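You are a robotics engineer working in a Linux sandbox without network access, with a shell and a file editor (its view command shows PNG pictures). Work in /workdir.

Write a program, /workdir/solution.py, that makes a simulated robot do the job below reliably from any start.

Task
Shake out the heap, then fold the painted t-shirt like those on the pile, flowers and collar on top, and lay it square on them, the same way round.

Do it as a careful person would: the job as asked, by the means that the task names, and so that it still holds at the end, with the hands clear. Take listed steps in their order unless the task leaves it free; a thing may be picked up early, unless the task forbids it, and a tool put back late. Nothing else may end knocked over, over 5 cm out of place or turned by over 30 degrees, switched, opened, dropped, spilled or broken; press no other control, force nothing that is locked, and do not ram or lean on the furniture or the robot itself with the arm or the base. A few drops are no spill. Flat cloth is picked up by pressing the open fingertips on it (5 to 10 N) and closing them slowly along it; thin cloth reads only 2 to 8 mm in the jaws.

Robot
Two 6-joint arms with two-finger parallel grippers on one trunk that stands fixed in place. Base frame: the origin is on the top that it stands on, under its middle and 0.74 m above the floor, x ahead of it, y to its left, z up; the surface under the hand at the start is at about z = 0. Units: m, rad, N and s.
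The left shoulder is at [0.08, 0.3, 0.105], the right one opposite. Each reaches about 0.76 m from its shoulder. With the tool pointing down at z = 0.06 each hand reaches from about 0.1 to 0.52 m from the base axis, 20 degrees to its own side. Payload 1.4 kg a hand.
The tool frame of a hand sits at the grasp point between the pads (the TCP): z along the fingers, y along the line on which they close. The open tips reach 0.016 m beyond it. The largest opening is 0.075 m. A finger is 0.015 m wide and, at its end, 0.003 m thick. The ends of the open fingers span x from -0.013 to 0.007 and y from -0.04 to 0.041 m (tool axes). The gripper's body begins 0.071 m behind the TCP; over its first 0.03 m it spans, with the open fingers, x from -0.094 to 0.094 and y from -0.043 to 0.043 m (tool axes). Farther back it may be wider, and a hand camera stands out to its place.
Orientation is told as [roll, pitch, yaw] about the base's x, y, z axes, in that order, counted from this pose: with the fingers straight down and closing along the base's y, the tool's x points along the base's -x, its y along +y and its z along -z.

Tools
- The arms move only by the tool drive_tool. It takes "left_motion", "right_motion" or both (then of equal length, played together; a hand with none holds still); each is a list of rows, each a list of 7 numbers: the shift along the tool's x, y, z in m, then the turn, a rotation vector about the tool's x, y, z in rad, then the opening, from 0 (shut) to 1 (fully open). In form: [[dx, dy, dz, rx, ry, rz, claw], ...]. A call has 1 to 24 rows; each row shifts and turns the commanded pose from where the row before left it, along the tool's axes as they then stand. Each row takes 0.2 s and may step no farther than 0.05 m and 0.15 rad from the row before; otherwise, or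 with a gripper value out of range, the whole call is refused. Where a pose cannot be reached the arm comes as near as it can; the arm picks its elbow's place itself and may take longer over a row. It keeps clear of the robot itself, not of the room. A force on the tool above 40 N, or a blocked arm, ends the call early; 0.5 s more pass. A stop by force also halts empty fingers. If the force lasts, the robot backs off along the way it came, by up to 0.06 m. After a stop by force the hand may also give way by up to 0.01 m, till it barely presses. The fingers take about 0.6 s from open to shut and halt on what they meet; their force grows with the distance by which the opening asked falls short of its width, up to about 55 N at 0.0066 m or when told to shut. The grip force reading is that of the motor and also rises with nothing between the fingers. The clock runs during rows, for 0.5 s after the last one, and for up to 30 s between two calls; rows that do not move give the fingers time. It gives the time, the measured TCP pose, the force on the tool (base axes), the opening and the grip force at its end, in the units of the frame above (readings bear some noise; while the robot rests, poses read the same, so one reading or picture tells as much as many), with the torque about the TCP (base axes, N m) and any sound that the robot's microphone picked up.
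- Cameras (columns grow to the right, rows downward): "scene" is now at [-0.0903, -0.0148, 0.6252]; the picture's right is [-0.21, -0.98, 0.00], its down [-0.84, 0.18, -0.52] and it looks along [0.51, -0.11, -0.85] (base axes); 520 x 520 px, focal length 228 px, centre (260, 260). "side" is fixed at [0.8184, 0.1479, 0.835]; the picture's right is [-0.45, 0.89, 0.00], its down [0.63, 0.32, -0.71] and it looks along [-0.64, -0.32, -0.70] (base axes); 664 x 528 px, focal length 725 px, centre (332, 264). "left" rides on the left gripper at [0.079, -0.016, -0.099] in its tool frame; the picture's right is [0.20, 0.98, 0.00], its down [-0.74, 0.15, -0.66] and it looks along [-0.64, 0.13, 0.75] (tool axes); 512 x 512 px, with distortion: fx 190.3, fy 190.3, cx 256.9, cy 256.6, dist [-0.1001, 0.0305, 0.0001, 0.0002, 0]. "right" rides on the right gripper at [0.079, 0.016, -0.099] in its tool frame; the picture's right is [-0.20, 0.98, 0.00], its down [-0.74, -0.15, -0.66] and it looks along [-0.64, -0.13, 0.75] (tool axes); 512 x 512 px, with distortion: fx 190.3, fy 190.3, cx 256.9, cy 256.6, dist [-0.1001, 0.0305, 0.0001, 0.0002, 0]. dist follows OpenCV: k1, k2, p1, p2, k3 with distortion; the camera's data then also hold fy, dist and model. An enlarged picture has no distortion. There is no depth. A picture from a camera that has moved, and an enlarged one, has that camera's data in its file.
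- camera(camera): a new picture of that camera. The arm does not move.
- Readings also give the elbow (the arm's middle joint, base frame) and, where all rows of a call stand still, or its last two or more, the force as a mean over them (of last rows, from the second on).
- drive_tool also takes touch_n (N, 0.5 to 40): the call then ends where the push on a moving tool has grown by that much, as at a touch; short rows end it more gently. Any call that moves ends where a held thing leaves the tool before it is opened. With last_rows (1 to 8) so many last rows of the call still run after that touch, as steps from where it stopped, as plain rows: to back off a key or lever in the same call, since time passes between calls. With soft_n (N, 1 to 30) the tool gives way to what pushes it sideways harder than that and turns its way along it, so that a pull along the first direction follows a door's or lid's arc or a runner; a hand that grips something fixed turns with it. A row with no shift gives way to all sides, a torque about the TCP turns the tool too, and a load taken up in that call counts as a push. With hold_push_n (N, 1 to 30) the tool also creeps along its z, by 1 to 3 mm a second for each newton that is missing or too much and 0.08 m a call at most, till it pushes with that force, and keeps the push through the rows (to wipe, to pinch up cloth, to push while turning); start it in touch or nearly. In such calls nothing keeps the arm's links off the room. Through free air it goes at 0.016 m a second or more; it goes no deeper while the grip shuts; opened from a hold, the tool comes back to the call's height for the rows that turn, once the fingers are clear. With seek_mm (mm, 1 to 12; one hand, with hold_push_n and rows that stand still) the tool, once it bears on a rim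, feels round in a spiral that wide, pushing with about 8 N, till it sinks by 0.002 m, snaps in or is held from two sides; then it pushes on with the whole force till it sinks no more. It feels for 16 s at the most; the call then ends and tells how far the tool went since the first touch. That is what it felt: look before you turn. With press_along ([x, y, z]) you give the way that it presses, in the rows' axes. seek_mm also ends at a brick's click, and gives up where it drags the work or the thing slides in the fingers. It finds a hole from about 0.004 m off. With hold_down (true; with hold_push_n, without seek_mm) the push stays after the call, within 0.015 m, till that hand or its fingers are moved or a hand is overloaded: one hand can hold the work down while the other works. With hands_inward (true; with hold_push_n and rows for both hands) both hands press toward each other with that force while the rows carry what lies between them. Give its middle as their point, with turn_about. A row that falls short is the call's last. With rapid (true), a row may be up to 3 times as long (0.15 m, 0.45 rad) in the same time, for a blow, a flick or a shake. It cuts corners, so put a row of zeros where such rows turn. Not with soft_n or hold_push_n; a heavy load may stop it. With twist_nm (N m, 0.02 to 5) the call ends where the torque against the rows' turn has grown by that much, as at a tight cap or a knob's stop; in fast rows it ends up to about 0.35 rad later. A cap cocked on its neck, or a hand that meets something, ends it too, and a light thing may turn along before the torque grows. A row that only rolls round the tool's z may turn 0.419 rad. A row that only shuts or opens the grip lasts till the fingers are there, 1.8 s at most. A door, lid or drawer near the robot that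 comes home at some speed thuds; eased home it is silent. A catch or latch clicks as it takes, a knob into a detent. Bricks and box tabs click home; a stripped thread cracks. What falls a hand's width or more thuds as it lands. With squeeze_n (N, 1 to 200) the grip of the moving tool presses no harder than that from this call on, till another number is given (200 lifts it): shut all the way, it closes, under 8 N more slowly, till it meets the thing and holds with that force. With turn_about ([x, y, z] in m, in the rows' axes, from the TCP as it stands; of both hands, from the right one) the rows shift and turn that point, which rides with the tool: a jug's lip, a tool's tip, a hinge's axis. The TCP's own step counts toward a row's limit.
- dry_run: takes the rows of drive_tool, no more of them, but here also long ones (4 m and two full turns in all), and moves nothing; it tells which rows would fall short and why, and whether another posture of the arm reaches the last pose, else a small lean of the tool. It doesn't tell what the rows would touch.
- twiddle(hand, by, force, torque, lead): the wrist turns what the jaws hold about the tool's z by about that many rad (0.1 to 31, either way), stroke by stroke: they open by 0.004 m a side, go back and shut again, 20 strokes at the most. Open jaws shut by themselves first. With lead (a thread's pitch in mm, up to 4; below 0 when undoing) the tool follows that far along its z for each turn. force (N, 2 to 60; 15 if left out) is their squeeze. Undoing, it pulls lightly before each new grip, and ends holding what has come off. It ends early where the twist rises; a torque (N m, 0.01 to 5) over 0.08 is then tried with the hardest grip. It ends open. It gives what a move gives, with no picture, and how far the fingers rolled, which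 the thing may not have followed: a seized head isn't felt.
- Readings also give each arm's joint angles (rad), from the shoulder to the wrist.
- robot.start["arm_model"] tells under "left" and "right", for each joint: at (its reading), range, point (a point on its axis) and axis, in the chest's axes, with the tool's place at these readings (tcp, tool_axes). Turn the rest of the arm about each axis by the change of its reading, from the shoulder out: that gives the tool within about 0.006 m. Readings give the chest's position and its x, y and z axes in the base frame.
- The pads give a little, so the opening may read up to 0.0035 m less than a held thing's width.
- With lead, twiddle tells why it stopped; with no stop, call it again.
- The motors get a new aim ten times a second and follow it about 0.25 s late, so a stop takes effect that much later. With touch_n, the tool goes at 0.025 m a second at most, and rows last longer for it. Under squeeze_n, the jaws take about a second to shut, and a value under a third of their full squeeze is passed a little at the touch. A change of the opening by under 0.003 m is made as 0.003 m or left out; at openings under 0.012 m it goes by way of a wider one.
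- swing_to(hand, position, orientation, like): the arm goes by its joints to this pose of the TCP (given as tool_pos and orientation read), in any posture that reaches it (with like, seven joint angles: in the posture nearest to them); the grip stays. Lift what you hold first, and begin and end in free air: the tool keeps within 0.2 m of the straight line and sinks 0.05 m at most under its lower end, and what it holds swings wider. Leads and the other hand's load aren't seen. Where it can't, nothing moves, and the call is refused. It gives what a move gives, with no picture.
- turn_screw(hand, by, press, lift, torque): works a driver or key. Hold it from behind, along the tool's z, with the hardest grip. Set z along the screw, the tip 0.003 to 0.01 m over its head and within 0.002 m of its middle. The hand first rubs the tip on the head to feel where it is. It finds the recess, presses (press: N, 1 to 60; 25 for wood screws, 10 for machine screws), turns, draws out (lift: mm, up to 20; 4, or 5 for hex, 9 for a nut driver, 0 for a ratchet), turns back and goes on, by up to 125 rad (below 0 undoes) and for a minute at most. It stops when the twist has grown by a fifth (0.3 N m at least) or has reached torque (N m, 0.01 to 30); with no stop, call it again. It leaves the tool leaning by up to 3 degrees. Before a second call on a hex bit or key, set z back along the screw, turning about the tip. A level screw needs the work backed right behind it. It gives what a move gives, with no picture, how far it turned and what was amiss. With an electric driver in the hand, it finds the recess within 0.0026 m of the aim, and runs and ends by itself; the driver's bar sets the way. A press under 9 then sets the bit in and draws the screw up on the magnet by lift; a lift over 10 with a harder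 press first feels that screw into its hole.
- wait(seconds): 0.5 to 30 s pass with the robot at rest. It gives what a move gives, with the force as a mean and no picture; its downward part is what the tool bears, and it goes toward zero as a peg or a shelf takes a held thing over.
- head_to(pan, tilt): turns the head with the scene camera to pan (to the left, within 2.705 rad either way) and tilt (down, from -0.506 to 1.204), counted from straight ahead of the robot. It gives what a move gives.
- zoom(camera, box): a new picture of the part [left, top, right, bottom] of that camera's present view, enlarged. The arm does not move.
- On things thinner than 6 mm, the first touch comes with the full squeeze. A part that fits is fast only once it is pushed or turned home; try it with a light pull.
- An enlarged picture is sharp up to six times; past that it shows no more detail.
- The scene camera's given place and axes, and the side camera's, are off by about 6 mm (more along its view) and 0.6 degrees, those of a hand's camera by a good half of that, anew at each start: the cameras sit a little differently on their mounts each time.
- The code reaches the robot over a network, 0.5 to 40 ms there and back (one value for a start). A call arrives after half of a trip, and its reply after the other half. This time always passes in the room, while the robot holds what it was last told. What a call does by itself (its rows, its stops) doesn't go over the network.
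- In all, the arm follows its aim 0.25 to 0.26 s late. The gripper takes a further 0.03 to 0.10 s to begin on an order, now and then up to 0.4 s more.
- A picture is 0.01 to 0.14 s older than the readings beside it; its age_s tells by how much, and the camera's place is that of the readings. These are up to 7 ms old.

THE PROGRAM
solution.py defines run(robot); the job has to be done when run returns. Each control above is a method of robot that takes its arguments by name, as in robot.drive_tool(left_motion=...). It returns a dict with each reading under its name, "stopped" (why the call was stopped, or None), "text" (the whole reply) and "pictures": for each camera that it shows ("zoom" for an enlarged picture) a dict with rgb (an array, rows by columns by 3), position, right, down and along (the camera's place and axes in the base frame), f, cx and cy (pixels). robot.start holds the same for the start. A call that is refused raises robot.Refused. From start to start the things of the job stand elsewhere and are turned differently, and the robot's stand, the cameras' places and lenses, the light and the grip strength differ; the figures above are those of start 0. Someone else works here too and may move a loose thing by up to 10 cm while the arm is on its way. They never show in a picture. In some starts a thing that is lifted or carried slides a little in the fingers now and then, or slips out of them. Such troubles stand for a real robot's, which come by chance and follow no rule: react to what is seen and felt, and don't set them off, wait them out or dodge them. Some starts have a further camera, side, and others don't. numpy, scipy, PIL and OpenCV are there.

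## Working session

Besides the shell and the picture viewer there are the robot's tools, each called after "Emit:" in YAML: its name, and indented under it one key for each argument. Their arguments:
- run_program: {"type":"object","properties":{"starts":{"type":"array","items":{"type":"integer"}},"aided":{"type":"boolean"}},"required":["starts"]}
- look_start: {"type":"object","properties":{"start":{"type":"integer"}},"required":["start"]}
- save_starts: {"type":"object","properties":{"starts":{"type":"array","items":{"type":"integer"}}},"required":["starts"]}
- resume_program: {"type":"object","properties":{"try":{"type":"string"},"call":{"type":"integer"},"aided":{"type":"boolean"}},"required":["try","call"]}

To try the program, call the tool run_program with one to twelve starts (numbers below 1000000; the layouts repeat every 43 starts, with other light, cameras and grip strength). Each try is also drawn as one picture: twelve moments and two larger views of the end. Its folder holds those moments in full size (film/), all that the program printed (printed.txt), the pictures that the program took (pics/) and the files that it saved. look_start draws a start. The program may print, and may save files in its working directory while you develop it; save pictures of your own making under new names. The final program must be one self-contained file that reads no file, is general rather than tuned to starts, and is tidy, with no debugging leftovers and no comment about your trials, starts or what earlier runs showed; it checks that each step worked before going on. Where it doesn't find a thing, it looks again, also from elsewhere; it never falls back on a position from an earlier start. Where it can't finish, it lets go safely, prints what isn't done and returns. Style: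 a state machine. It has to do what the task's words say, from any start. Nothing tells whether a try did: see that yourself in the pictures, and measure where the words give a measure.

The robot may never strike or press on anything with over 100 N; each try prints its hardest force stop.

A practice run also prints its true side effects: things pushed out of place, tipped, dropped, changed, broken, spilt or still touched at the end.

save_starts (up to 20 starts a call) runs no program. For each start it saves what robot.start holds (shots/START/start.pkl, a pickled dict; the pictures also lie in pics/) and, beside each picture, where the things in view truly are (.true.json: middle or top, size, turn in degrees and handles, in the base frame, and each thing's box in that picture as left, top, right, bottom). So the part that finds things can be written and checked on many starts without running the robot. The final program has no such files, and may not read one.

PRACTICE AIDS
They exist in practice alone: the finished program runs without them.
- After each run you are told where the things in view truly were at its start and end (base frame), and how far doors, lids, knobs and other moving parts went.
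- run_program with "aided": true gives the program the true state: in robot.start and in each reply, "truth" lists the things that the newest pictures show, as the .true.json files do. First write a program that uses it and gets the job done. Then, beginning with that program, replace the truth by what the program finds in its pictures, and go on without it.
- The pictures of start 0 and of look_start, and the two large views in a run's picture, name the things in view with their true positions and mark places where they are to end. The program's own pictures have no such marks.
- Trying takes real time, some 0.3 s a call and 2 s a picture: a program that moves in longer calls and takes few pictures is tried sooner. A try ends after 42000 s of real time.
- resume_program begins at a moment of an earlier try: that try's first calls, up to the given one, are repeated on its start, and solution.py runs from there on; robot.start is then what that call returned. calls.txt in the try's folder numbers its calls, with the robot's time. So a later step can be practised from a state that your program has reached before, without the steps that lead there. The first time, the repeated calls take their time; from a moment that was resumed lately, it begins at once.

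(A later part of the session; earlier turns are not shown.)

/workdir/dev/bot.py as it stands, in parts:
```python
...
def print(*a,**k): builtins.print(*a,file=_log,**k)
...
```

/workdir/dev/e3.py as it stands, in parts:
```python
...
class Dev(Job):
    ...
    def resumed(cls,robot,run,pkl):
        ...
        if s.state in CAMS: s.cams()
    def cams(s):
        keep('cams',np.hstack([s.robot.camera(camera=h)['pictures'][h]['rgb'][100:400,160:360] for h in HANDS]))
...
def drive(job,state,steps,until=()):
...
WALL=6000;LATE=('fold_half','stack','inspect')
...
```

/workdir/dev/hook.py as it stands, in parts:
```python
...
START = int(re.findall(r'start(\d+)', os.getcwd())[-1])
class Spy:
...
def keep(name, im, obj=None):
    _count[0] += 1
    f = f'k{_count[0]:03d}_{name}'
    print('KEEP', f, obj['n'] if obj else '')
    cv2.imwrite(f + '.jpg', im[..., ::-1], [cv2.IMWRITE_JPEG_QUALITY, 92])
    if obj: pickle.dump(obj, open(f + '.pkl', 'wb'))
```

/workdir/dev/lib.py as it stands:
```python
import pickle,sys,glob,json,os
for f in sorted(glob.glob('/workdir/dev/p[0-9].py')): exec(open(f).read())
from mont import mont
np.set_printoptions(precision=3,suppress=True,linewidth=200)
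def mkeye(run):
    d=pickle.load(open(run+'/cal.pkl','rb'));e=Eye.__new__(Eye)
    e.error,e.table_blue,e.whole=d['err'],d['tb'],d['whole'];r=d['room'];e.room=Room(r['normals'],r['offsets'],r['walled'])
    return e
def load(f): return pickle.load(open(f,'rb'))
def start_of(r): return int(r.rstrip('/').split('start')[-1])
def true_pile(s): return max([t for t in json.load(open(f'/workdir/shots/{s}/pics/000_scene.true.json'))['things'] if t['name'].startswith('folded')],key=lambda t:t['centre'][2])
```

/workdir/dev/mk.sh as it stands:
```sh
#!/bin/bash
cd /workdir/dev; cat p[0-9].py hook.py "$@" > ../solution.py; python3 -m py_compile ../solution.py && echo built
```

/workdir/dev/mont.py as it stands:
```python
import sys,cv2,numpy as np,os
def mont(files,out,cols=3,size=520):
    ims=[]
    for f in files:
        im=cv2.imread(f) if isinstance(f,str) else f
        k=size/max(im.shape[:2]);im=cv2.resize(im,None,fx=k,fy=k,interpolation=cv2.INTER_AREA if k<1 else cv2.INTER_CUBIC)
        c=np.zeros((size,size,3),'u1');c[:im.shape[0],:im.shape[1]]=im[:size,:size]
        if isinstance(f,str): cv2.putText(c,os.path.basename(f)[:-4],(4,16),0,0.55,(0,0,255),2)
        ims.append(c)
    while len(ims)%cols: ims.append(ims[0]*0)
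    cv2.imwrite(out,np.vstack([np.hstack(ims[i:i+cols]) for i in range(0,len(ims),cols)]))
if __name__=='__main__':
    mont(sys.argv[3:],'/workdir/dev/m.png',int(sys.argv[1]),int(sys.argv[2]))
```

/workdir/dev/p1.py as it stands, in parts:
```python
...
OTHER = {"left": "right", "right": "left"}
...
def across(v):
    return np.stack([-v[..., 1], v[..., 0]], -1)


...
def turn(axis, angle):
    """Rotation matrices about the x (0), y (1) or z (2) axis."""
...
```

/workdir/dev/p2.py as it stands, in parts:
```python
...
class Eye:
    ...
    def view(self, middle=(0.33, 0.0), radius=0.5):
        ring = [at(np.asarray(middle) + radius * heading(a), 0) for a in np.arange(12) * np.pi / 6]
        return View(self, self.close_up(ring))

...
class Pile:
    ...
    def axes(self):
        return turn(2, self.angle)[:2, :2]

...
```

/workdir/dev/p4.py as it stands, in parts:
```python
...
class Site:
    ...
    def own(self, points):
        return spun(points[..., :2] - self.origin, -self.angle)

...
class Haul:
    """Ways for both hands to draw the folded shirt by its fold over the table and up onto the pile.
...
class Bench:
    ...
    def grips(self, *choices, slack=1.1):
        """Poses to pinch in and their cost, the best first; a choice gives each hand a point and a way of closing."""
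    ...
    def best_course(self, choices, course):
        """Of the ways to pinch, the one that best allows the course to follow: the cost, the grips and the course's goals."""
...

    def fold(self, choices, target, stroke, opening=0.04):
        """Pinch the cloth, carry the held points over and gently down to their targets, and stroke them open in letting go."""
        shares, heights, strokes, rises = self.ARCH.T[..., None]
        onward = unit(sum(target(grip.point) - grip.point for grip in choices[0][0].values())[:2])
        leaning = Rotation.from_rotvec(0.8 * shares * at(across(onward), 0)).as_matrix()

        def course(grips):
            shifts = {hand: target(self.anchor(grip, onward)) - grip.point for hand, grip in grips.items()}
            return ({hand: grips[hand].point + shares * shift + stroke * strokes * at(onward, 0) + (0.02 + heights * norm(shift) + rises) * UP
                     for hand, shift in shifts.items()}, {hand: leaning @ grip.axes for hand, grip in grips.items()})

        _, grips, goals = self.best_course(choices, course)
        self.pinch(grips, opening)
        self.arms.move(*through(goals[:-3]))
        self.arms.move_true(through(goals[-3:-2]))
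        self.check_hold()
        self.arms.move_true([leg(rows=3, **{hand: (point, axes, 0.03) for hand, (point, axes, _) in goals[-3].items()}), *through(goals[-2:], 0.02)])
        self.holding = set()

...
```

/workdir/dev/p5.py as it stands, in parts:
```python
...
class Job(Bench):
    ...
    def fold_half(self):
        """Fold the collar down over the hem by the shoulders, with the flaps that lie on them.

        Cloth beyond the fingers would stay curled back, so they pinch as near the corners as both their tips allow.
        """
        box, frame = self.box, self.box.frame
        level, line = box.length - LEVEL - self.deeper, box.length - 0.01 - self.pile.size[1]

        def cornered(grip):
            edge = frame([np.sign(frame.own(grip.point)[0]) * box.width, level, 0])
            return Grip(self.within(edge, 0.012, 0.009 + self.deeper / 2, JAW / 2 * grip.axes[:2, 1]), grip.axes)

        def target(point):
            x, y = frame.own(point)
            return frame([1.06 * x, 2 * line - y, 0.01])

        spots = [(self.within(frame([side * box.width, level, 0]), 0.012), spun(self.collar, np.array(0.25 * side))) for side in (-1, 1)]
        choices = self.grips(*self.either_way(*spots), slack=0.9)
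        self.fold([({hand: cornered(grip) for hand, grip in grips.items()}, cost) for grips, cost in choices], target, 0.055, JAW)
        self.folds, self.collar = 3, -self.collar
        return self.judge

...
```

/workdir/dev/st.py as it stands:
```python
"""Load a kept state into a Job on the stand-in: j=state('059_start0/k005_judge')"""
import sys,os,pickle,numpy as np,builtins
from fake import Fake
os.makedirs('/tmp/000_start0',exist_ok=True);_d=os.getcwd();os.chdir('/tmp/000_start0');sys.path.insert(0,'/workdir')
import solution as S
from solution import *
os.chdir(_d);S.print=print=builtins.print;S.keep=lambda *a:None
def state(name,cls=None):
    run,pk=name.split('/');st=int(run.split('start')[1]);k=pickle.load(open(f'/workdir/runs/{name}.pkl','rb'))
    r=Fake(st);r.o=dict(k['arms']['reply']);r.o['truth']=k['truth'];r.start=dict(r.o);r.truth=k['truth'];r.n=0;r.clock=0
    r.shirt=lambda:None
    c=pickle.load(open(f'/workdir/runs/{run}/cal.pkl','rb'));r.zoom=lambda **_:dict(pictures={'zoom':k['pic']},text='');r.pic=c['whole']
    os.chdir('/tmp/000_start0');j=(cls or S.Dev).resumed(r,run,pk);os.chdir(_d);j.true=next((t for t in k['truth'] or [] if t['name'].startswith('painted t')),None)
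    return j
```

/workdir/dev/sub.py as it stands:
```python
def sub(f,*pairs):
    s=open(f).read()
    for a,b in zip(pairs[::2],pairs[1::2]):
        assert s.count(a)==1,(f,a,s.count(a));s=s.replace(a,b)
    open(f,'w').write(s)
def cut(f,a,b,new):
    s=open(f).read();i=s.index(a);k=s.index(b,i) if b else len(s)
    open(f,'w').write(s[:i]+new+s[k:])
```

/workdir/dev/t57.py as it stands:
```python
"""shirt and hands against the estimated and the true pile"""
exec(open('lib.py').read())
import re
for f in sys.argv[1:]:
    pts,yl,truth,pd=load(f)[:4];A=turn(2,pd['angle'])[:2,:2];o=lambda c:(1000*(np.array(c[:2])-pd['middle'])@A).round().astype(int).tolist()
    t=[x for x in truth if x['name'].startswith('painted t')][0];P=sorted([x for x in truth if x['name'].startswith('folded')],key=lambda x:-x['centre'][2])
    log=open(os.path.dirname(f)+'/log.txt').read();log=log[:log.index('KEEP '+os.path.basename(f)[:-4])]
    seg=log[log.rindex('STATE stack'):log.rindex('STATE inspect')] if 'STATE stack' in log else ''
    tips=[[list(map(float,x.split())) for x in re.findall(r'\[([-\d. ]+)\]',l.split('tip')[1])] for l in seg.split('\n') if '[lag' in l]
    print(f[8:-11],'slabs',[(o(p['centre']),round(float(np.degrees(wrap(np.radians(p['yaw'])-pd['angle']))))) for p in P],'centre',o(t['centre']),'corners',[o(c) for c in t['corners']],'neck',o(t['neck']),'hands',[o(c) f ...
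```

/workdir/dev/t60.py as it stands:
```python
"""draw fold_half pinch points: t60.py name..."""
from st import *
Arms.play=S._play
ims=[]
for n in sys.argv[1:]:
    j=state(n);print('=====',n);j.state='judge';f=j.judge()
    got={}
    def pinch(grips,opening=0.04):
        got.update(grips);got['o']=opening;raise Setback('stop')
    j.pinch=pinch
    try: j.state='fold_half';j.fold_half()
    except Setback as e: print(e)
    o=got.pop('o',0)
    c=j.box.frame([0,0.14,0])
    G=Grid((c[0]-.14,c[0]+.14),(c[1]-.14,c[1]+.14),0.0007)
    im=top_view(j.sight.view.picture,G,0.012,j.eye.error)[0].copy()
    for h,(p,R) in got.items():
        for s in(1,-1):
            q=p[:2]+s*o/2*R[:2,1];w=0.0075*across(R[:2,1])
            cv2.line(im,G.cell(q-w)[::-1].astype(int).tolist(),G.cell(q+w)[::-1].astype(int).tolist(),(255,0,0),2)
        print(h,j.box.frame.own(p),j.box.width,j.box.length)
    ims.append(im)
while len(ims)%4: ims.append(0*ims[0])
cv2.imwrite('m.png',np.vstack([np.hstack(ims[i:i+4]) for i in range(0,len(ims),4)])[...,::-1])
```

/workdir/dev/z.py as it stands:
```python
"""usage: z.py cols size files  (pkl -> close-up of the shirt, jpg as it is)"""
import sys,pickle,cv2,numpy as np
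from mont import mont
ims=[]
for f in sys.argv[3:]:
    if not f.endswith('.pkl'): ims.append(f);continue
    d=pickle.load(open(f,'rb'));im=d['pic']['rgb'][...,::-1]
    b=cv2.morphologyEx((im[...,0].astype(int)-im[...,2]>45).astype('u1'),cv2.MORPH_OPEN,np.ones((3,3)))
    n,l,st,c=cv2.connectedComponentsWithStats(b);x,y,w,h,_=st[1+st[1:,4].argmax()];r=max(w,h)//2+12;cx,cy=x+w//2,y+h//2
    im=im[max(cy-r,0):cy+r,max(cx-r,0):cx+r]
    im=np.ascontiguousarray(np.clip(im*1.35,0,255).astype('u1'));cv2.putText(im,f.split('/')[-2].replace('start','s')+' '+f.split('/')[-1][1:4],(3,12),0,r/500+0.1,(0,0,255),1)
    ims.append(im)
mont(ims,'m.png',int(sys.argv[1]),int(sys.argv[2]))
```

```bash
cd /workdir/dev && python3 - <<'EOF'
from sub import *
sub('p4.py','def fold(self, choices, target, stroke, opening=0.04):','def fold(self, choices, target, stroke, opening=0.04, twist=0.0):',
'''            return ({hand: grips[hand].point + shares * shift''','''            twists = {hand: twist * np.sign((grips[OTHER[hand]].point - grip.point)[:2] @ across(onward)) for hand, grip in grips.items()}
            return ({hand: grips[hand].point + shares * shift''',
'{hand: leaning @ grip.axes for hand, grip in grips.items()})','{hand: leaning @ turn(2, twists[hand] * shares[:, 0]) @ grip.axes for hand, grip in grips.items()})')
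sub('p5.py','box.length - 0.01 - self.pile.size[1]','box.length - 0.03 - self.pile.size[1]','2 * line - y, 0.01])','2 * line - y, LAND])','0.055, JAW)','0.055, JAW, TWIST)')
sub('e3.py','''    def cams(s):''','''    def best_course(s,*a):
        o=super().best_course(*a)
        if s.state=='fold_half':
            A=turn(2,s.box.frame.angle)
            for h,g in o[1].items():
                R=o[2][-3][h][1];print('  LANDING',h,'x',round(s.box.frame.own(g.point)[0],3),'closing',(g.axes[:,1]@A).round(2),'collar dir',(R@g.axes.T@A[:,1]@A).round(2),'fingers',(R[:,2]@A).round(2))
        return o
    def cams(s):''')
EOF
cat > e5.py <<'EOF'
SNAP=False;WALL=4200
JAW,LEVEL,LAND,TWIST=0.04,0.032,0.01,float(os.environ.get('TW',0))
class X(Dev):
    def judge(s):
        o=super().judge()
        if s.folds>1 and o!=s.inspect: keep('top',s.eye.view(s.sight.middle,0.24 if s.folds<3 else 0.17).picture['rgb'])
        return o
def run(robot):
    job=X(Spy(robot))
    drive(job,job.survey,70)
EOF
./mk.sh e3.py e5.py; for tw in 0 0.8; do TW=$tw python3 t60.py 091_start1/k008_judge 091_start9/k007_judge 091_start16/k008_judge 089_start12/k005_judge  089_start21/k014_judge 089_start23/k007_judge 089_start0/k008_judge 089_start14/k012_judge 2>&1 | grep  'LAND\|==\|room'; done
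```

```text
built
===== 091_start1/k008_judge
  LANDING left x 0.072 closing [-0.56  0.83  0.  ] collar dir [ 0.09  0.86 -0.51] fingers [ 0.03 -0.61 -0.79]
  LANDING right x -0.067 closing [-0.43  0.9   0.  ] collar dir [0.09 0.62 0.78] fingers [ 0.16  0.76 -0.63]
===== 091_start9/k007_judge
  LANDING left x -0.062 closing [ 0.58 -0.81  0.  ] collar dir [ 0.03  0.84 -0.55] fingers [-0.33 -0.6  -0.73]
  LANDING right x 0.061 closing [-0.91 -0.41  0.  ] collar dir [ 0.46  0.89 -0.05] fingers [-0.    0.55 -0.83]
===== 091_start16/k008_judge
  LANDING left x -0.072 closing [ 0.27 -0.96  0.  ] collar dir [ 0.    0.88 -0.48] fingers [-0.07 -0.43 -0.9 ]
  LANDING right x 0.063 closing [-0.81  0.58  0.  ] collar dir [-0.01  0.98  0.2 ] fingers [ 0.37  0.5  -0.78]
===== 089_start12/k005_judge
  LANDING left x 0.068 closing [-0.7   0.72  0.  ] collar dir [ 0.22  0.9  -0.37] fingers [-0.12 -0.35 -0.93]
  LANDING right x -0.058 closing [-0.9  -0.43  0.  ] collar dir [ 0.22  0.76 -0.62] fingers [-0.12 -0.17 -0.98]
===== 089_start21/k014_judge
  LANDING left x 0.066 closing [-0.7   0.72  0.  ] collar dir [ 0.27  0.8  -0.54] fingers [-0.12 -0.59 -0.8 ]
  LANDING right x -0.069 closing [-0.81 -0.58  0.  ] collar dir [ 0.46  0.55 -0.7 ] fingers [-0.1  -0.54 -0.84]
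===== 089_start23/k007_judge
  LANDING left x -0.07 closing [ 0.43 -0.9   0.  ] collar dir [ 0.    0.8  -0.61] fingers [-0.12 -0.53 -0.84]
  LANDING right x 0.069 closing [-0.81  0.58  0.  ] collar dir [0.05 0.85 0.52] fingers [ 0.42  0.76 -0.5 ]
===== 089_start0/k008_judge
  LANDING left x -0.079 closing [ 0.27 -0.96  0.  ] collar dir [ 0.    0.86 -0.51] fingers [-0.15 -0.45 -0.88]
  LANDING right x 0.074 closing [-0.7   0.72  0.  ] collar dir [0.02 0.87 0.5 ] fingers [ 0.48  0.65 -0.58]
===== 089_start14/k012_judge
  LANDING left x 0.073 closing [-0.56  0.83  0.  ] collar dir [ 0.12  0.91 -0.39] fingers [-0.21 -0.42 -0.89]
  LANDING right x -0.058 closing [-0.96 -0.27  0.  ] collar dir [0.53 0.79 0.29] fingers [ 0.03  0.73 -0.69]
===== 091_start1/k008_judge
  LANDING left x 0.072 closing [-0.56  0.83  0.  ] collar dir [ 0.87  0.36 -0.33] fingers [-0.11 -0.7  -0.7 ]
  LANDING right x -0.067 closing [-0.43  0.9   0.  ] collar dir [-0.61  0.64  0.47] fingers [-0.01  0.58 -0.82]
===== 091_start9/k007_judge
  LANDING left x 0.07 closing [-0.56  0.83  0.  ] collar dir [ 0.67  0.12 -0.73] fingers [-0.46 -0.83 -0.32]
  LANDING right x -0.067 closing [0.41 0.91 0.  ] collar dir [-0.73  0.67  0.14] fingers [-0.18 -0.18 -0.97]
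===== 091_start16/k008_judge
  LANDING left x -0.072 closing [ 0.27 -0.96  0.  ] collar dir [-0.49  0.68 -0.55] fingers [-0.1  -0.62 -0.78]
  LANDING right x 0.063 closing [-0.81  0.58  0.  ] collar dir [0.69 0.64 0.35] fingers [ 0.37  0.54 -0.76]
===== 089_start12/k005_judge
  LANDING left x 0.071 closing [-0.56  0.83  0.  ] collar dir [ 0.61  0.59 -0.53] fingers [-0.13 -0.64 -0.75]
  LANDING right x -0.055 closing [-0.97  0.25  0.  ] collar dir [-0.27  0.95  0.16] fingers [-0.14  0.6  -0.79]
===== 089_start21/k014_judge
  LANDING left x 0.063 closing [-0.81  0.58  0.  ] collar dir [ 0.46  0.72 -0.51] fingers [-0.13 -0.59 -0.79]
  LANDING right x -0.077 closing [-0.1  1.   0. ] collar dir [-0.62  0.71 -0.33] fingers [ 0.11 -0.31 -0.94]
===== 089_start23/k007_judge
  LANDING left x -0.07 closing [ 0.43 -0.9   0.  ] collar dir [-0.71  0.54 -0.46] fingers [-0.03 -0.57 -0.82]
  LANDING right x 0.069 closing [-0.81  0.58  0.  ] collar dir [0.64 0.48 0.61] fingers [ 0.53  0.71 -0.45]
===== 089_start0/k008_judge
  LANDING left x 0.074 closing [-0.7   0.72  0.  ] collar dir [ 0.69  0.57 -0.45] fingers [-0.09 -0.71 -0.7 ]
  LANDING right x -0.082 closing [0.25 0.97 0.  ] collar dir [-0.66  0.56  0.51] fingers [ 0.2   0.76 -0.62]
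===== 089_start14/k012_judge
  LANDING left x 0.073 closing [-0.56  0.83  0.  ] collar dir [ 0.85  0.37 -0.36] fingers [-0.15 -0.59 -0.79]
  LANDING right x -0.058 closing [-0.96 -0.27  0.  ] collar dir [ 0.17  0.98 -0.08] fingers [-0.1   0.34 -0.94]
```

```bash
cd /workdir/dev && cat > e6.py <<'EOF'
SNAP=False;WALL=4200
JAW,LEVEL,LAND,TWIST=0.04,0.032,0.01,0.9
class X(Dev):
    def judge(s):
        o=super().judge()
        if s.folds>2 and o!=s.inspect: keep('top',s.eye.view(s.sight.middle,0.24 if s.folds<3 else 0.17).picture['rgb'])
        return o
def run(robot):
    print('BEGIN',time.ctime())
    job=X.resumed(Spy(robot),f'091_start{START}',{1:'k008_judge',9:'k007_judge',16:'k008_judge'}[START])
    drive(job,job.judge,8,until=('take_corner','take_off','tug','stack'))
    print('END',time.ctime())
EOF
./mk.sh e3.py e6.py
```

```text
built
```

Emit:
resume_program:
  try: "091_start1"
  call: 165
  aided: true

```text
start 1: the program ran to its end; ended at 301 s after 11 calls; force stops 0; side effects: none; picture: runs/092_start1/film.png
truly, at the start (base frame, m): painted t-shirt middle [0.253, -0.017, 0.028], its own corners (two of the hem, then the upper outer ends) [[0.199, 0.02, 0.002], [0.199, -0.072, 0.002], [0.219, -0.107, 0.001], [0.238, 0.075, 0.001]], the middle of its top edge [0.341, -0.069, 0.002], 20% lying open; folded blue t-shirt middle [0.513, -0.234, 0.031], turned 154.0 degrees; folded blue t-shirt middle [0.516, -0.242, 0.01], turned 151.0 degrees
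truly, at the end (base frame, m): painted t-shirt middle [0.302, -0.215, 0.014], its own corners (two of the hem, then the upper outer ends) [[0.406, -0.261, 0.01], [0.285, -0.285, 0.006], [0.257, -0.292, 0.026], [0.42, -0.182, 0.003]], the middle of its top edge [0.336, -0.329, 0.002], 29% lying open; folded blue t-shirt middle [0.527, -0.248, 0.031], turned 163.0 degrees; folded blue t-shirt middle [0.525, -0.251, 0.01], turned 157.0 degrees
```

Emit:
resume_program:
  try: "091_start9"
  call: 139
  aided: true

```text
start 9: the program ran to its end; ended at 258 s after 11 calls; force stops 0; side effects: none; picture: runs/093_start9/film.png
truly, at the start (base frame, m): painted t-shirt middle [0.186, 0.112, 0.027], its own corners (two of the hem, then the upper outer ends) [[0.179, 0.104, 0.001], [0.234, 0.123, 0.001], [0.273, 0.135, 0.002], [0.099, 0.084, 0.001]], the middle of its top edge [0.289, 0.08, 0.003], 24% lying open; folded blue t-shirt middle [0.496, 0.227, 0.031], turned 166.0 degrees; folded blue t-shirt middle [0.5, 0.221, 0.01], turned 164.0 degrees
truly, at the end (base frame, m): painted t-shirt middle [0.333, -0.205, 0.015], its own corners (two of the hem, then the upper outer ends) [[0.404, -0.224, 0.011], [0.308, -0.262, 0.005], [0.344, -0.262, 0.017], [0.417, -0.197, 0.016]], the middle of its top edge [0.347, -0.292, 0.026], 27% lying open; folded blue t-shirt middle [0.496, 0.227, 0.031], turned 166.0 degrees; folded blue t-shirt middle [0.5, 0.221, 0.01], turned 164.0 degrees
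```

```bash
cd /workdir/dev; grep -h 'BEGIN\|END\|BOX\|LAND\|TRUTH\|SETB' ../runs/09[23]*/log.txt; grep -h drive_tool ../runs/092*/log.txt | cut -c1-200; python3 z.py 2 600 ../runs/09[23]*/k*top.jpg
```

```text
BEGIN Sun Jan  3 09:34:35 2027
TRUTH [[0.386, -0.213, 0.008], [0.273, -0.236, 0.006], [0.165, 0.087, 0.005], [0.278, 0.115, 0.024]] [0.195, 0.168, 0.003] 0.53 0.042
BOX [ 0.248 -0.032] 15.0 [0.191 0.424 0.945 0.003]
  LANDING left x 0.072 closing [-0.56  0.83  0.  ] collar dir [ 0.87  0.36 -0.33] fingers [-0.12 -0.7  -0.71]
  LANDING right x -0.067 closing [-0.43  0.9   0.  ] collar dir [-0.61  0.64  0.46] fingers [-0.01  0.58 -0.82]
TRUTH [[0.406, -0.261, 0.01], [0.285, -0.285, 0.006], [0.257, -0.292, 0.026], [0.42, -0.182, 0.003]] [0.336, -0.329, 0.002] 0.29 0.044
BOX [ 0.297 -0.218] -170.0 [0.194 0.221 0.922 0.021]
END Sun Jan  3 09:39:07 2027
BEGIN Sun Jan  3 10:03:06 2027
TRUTH [[0.393, -0.2, 0.025], [0.304, -0.237, 0.007], [0.17, 0.062, 0.005], [0.24, 0.119, 0.022]] [0.165, 0.151, 0.002] 0.51 0.03
BOX [ 0.258 -0.032] 27.0 [0.182 0.423 0.947 0.001]
  LANDING left x 0.07 closing [-0.56  0.83  0.  ] collar dir [ 0.68  0.12 -0.73] fingers [-0.45 -0.83 -0.31]
  LANDING right x -0.067 closing [0.41 0.91 0.  ] collar dir [-0.74  0.66  0.13] fingers [-0.17 -0.19 -0.97]
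TRUTH [[0.404, -0.224, 0.011], [0.308, -0.262, 0.005], [0.344, -0.262, 0.017], [0.417, -0.197, 0.016]] [0.347, -0.292, 0.026] 0.27 0.054
BOX [ 0.338 -0.204] -155.0 [0.182 0.231 0.868 0.004]
END Sun Jan  3 10:07:25 2027
  [167 drive_tool wall 12 dt 283.7 t 283.7] L [0.2743, 0.1674, 0.0715] F[2.8, -0.6, 0.8] w 0.0383 R [0.1323, 0.1254, 0.074] F[0.4, 3.0, 1.1] w 0.041
  [168 drive_tool wall 30 dt 2.5 t 286.2] L [0.2705, 0.1676, 0.0205] F[-2.3, 1.1, 13.1] w 0.0376 R [0.1283, 0.1289, 0.0289] F[2.5, 3.9, 13.6] w 0.0383
  [169 drive_tool wall 42 dt 2.4 t 288.6] L [0.2761, 0.1631, 0.0202] F[0.5, 1.6, 12.8] w 0.0036 R [0.1305, 0.1253, 0.0281] F[0.0, -3.7, 12.0] w 0.0043
  [170 drive_tool wall 18 dt 1.1 t 289.7] L [0.2658, 0.166, 0.0383] F[0.5, 0.4, -1.5] w 0.0022 R [0.1274, 0.1273, 0.0449] F[-0.6, -6.3, -2.1] w 0.0041
  [171 drive_tool wall 80 dt 5.2 t 294.9] L [0.3756, -0.1836, 0.0664] F[-7.2, 6.5, -2.3] w 0.0022 R [0.235, -0.2358, 0.06] F[0.7, 0.9, -0.2] w 0.0041
  [172 drive_tool wall 20 dt 1.1 t 296.0] L [0.3868, -0.2344, 0.0394] F[-6.3, 5.6, -0.4] w 0.0022 R [0.2454, -0.2905, 0.0409] F[0.4, 1.7, 2.0] w 0.0041
  [173 drive_tool wall 44 dt 2.1 t 298.1] L [0.4083, -0.2913, 0.0841] F[-6.5, 7.4, -0.1] w 0.0295 R [0.2594, -0.3457, 0.0847] F[-0.2, 0.9, -2.3] w 0.0299
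  [174 drive_tool wall 10 dt 2.9 t 301.0] L [0.3144, 0.3021, 0.1736] F[-2.3, 0.3, -1.7] w 0.0295 R [0.3451, -0.3845, 0.1156] F[-1.4, 0.4, -1.1] w 0.0299
```

View /workdir/dev/m.png

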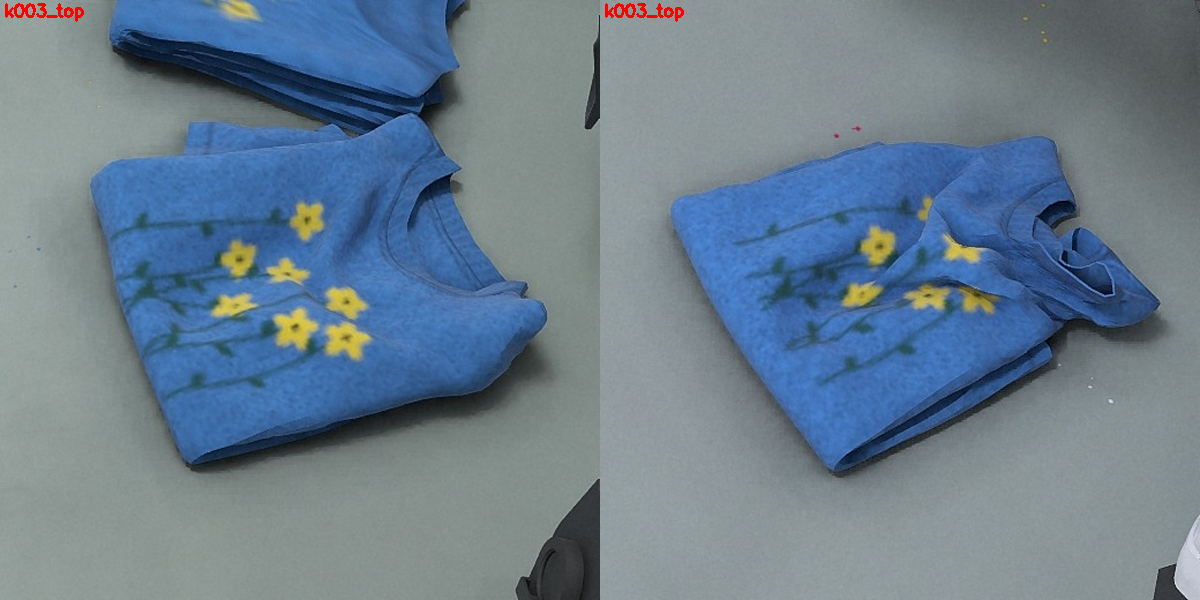

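```bash
cd /workdir/dev && cat > t62.py <<'EOF'
from st import *
import re
for n in sys.argv[1:]:
    j=state(n);h=Haul(j);P=j.pile
    o=(h.climb[:,:2]-P.middle)@P.axes
    log=open(f'/workdir/runs/{n.split("/")[0]}/log.txt').read();log=log[:log.index('STATE inspect')];seg=log[log.rindex('STATE stack'):]
    tips=[[list(map(float,x.split())) for x in re.findall(r'\[([-\d. ]+)\]',l.split('tip')[1])] for l in seg.split('\n') if '[lag' in l]
    print(n,'slant',round(o[0,0]/0.23,2),[((np.array(t)[:,:2]-P.middle)@P.axes*1000).round().astype(int).tolist() for t in tips[-4:-1]])
EOF
python3 t62.py 089_start0/k010_judge 089_start14/k014_judge 089_start19/k011_judge 089_start21/k016_judge 091_start9/k009_judge 091_start16/k010_judge; python3 t57.py ../runs/089_start{0,14,19,21}/k*relief.pkl ../runs/091_start9/k*relief.pkl ../runs/091_start16/k013_relief.pkl; cat t55.py t51.py
```

```text
089_start0/k010_judge slant 0.5 [[[129, 26], [-19, 32]], [[92, -71], [-61, -71]], [[94, -96], [-62, -98]]]
089_start14/k014_judge slant 0.2 [[[-45, 31], [95, 35]], [[-66, -65], [79, -59]], [[-67, -97], [81, -89]]]
089_start19/k011_judge slant 0.4 [[[110, 28], [-30, 29]], [[83, -69], [-59, -69]], [[81, -97], [-61, -96]]]
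089_start21/k016_judge slant 0.2 [[[-32, 36], [83, 47]], [[-50, -65], [70, -46]], [[-58, -95], [69, -81]]]
091_start9/k009_judge slant 0.0 [[[-62, 38], [64, 45]], [[-62, -57], [63, -48]], [[-63, -91], [63, -84]]]
091_start16/k010_judge slant 0.5 [[[112, 25], [-18, 31]], [[69, -71], [-55, -68]], [[69, -99], [-61, -95]]]
089_start0/k013 slabs [([2, -10], 1), ([-3, 2], -2)] centre [16, -20] corners [[-73, -123], [112, -102], [120, 73], [-83, 88]] neck [8, 93] hands [[94, -96], [-62, -98]]
089_start14/k017 slabs [([12, 7], -1), ([5, 13], -3)] centre [12, -12] corners [[-74, -114], [110, -106], [98, 106], [-89, 73]] neck [-6, 97] hands [[-67, -97], [81, -89]]
089_start19/k014 slabs [([-15, 7], 10), ([-9, 8], 2)] centre [20, -18] corners [[-79, -108], [104, -109], [125, 65], [-65, 91]] neck [36, 90] hands [[81, -97], [-61, -96]]
089_start21/k019 slabs [([8, 6], 0), ([3, 11], -2)] centre [24, -16] corners [[90, -115], [145, 47], [-45, 90], [-80, -101]] neck [60, 80] hands [[-58, -95], [69, -81]]
091_start9/k014 slabs [([-3, -6], -2), ([-9, 2], -4)] centre [0, -14] corners [[75, -103], [87, 81], [-108, 73], [-89, -110]] neck [-14, 88] hands [[-63, -91], [63, -84]]
091_start16/k013 slabs [([4, 3], -1), ([-2, 9], -4)] centre [20, -22] corners [[-77, -107], [71, -119], [130, 55], [-54, 99]] neck [44, 80] hands [[69, -99], [-61, -95]]
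"""draw haul routes: t55.py name..."""
from st import *
import builtins
ims=[]
for n in sys.argv[1:]:
    j=state(n);S.print=lambda *a,**k:None;j.state='judge';j.judge();b=j.box;L=j.pile.size[1]/2
    fr=Site(b.frame([0,L-b.length,0])[:2],b.frame.angle);side,poses,h,onto=next(Haul(j).routes(np.r_[fr.origin,fr.angle]))
    g=j.grid;im=j.sight.view.rgb[...,::-1].copy();P=lambda c:np.round(g.cell(c)[...,::-1]).astype(np.int32)
    for p in poses: cv2.polylines(im,[P(Site(p[:2],p[2])([[-.07,-.1,0],[.07,-.1,0]]))],False,(0,0,255),1)
    cv2.polylines(im,[P(Site(j.pile.middle,j.pile.angle)(np.array([[1,1,0],[1,-1,0],[-1,-1,0],[-1,1,0]])*[.095,.115,0]))],True,(0,255,0),1)
    cv2.putText(im,n,(10,30),0,0.6,(0,0,255),1);ims.append(im[:460,60:560]);builtins.print(n,j.room.normals.round(1).tolist(),j.room.offsets,j.room.walled)
ims+=[0*ims[0]]*(-len(ims)%3)
cv2.imwrite('m.png',np.vstack([np.hstack(ims[i:i+3]) for i in range(0,len(ims),3)]))
"""plan the spread in a layout and dry-run the later moves"""
from t15 import *
import sys,builtins
from types import SimpleNamespace as NS

out=builtins.print
L=[]
import t15;t15.print=lambda *a,**k:L.append(a)
ims=[]
for s in map(int,sys.argv[2:]):
    j,_=world(s)
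    for h in HANDS: j.arms.sent[h]=(np.array([0.35,0.33*SIDE[h],0.16]),DOWN)
    hem={'r':'right','l':'left'}[sys.argv[1]];got=[];j.site=lambda *a:(got.append((a,Bench.site(j,*a))),got[-1][1])[1]
    w,S=j.plan_spread(hem);(ways,cloth,angles,later,trouble),(_,c)=got[0];top=-SIDE[hem];collar=top*across(heading(S.angle))
    def pin(g,*a): raise Setback('ok')
    j.pinch=pin;res=[]
    def go(f):
        L.clear()
        try: f()
        except Setback as e:
            cs=[(a[1]+.25*a[2]+300*a[3],a[3]) for a in L if a[0]=='  course'];rs=[a[1:] for a in L if a[0]=='  route']
            res.append(f"{'ok' if str(e)=='ok' else 'FAIL'} {min(cs)[0] if cs else -1:.1f}/{min(cs)[1] if cs else -1:.3f}"+(f' route#{len(rs)} {rs[-1]}' if rs else ''))
    j.collar=collar;j.box=NS(frame=Site(S.origin,bearing(collar)-np.pi/2),width=0.095,length=0.212);go(j.fold_half)
    j.collar=-collar;j.box=NS(frame=Site(S([0,-0.14*top,0])[:2],bearing(j.collar)-np.pi/2),width=0.095,length=0.12);go(j.stack)
    out(s,S.origin,np.degrees(S.angle).round(),'cost',round(c,1),'cloth',j.unfit(S(cloth)).sum().round(1),'|',' | '.join(res),flush=True)
    g=Eye.GRID;im=np.full(g.shape+(3,),90,'u1');im[j.room.inside(g.xy)>0]=220;im[j.room.from_walls(g.xy)<0]=(60,60,160);im[j.pile.distance(g.xy)<0]=(200,120,40)
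    P=lambda c:np.round(g.cell(c)[...,::-1]).astype(np.int32)
    cv2.polylines(im,[P(S(cloth[:12]))],True,(200,0,0),2)
    cv2.arrowedLine(im,tuple(P(j.pile.middle).tolist()),tuple(P(j.pile.middle+0.1*across(heading(j.pile.angle))).tolist()),(0,0,0),2)
    for h in HANDS: cv2.circle(im,tuple(P(BASE[h]).tolist()),30,(0,0,0),-1);cv2.polylines(im,[P(w[h])],False,(0,140,0),1)
    cv2.circle(im,tuple(P(np.zeros(2)).tolist()),25,(0,0,0),-1)
    cv2.putText(im,f'{s} {c:.1f}',(10,30),0,1,(255,255,255),2);cv2.imwrite(f'/tmp/site{s}.png',im)
```

```bash
cd /workdir/dev && ls ../runs/092_start1/film ../runs/092_start1/pics; python3 -c "
import pickle
d=pickle.load(open('../runs/091_start9/k013_inspect.pkl','rb'));print(d['pile']['flowers'].mean(0),d['pile']['size'])"
```

```text
../runs/092_start1/film:
00_0s.png
01_18s.png
02_36s.png
03_54s.png
04_73s.png
05_89s.png
06_111s.png
07_133s.png
08_159s.png
09_226s.png
10_269s.png
11_301s.png

../runs/092_start1/pics:
196_zoom.json
196_zoom.png
197_zoom.json
197_zoom.png
208_zoom.json
208_zoom.png
209_zoom.json
209_zoom.png
[-0.00206259 -0.0423319 ] [0.18200293 0.23143134]
```

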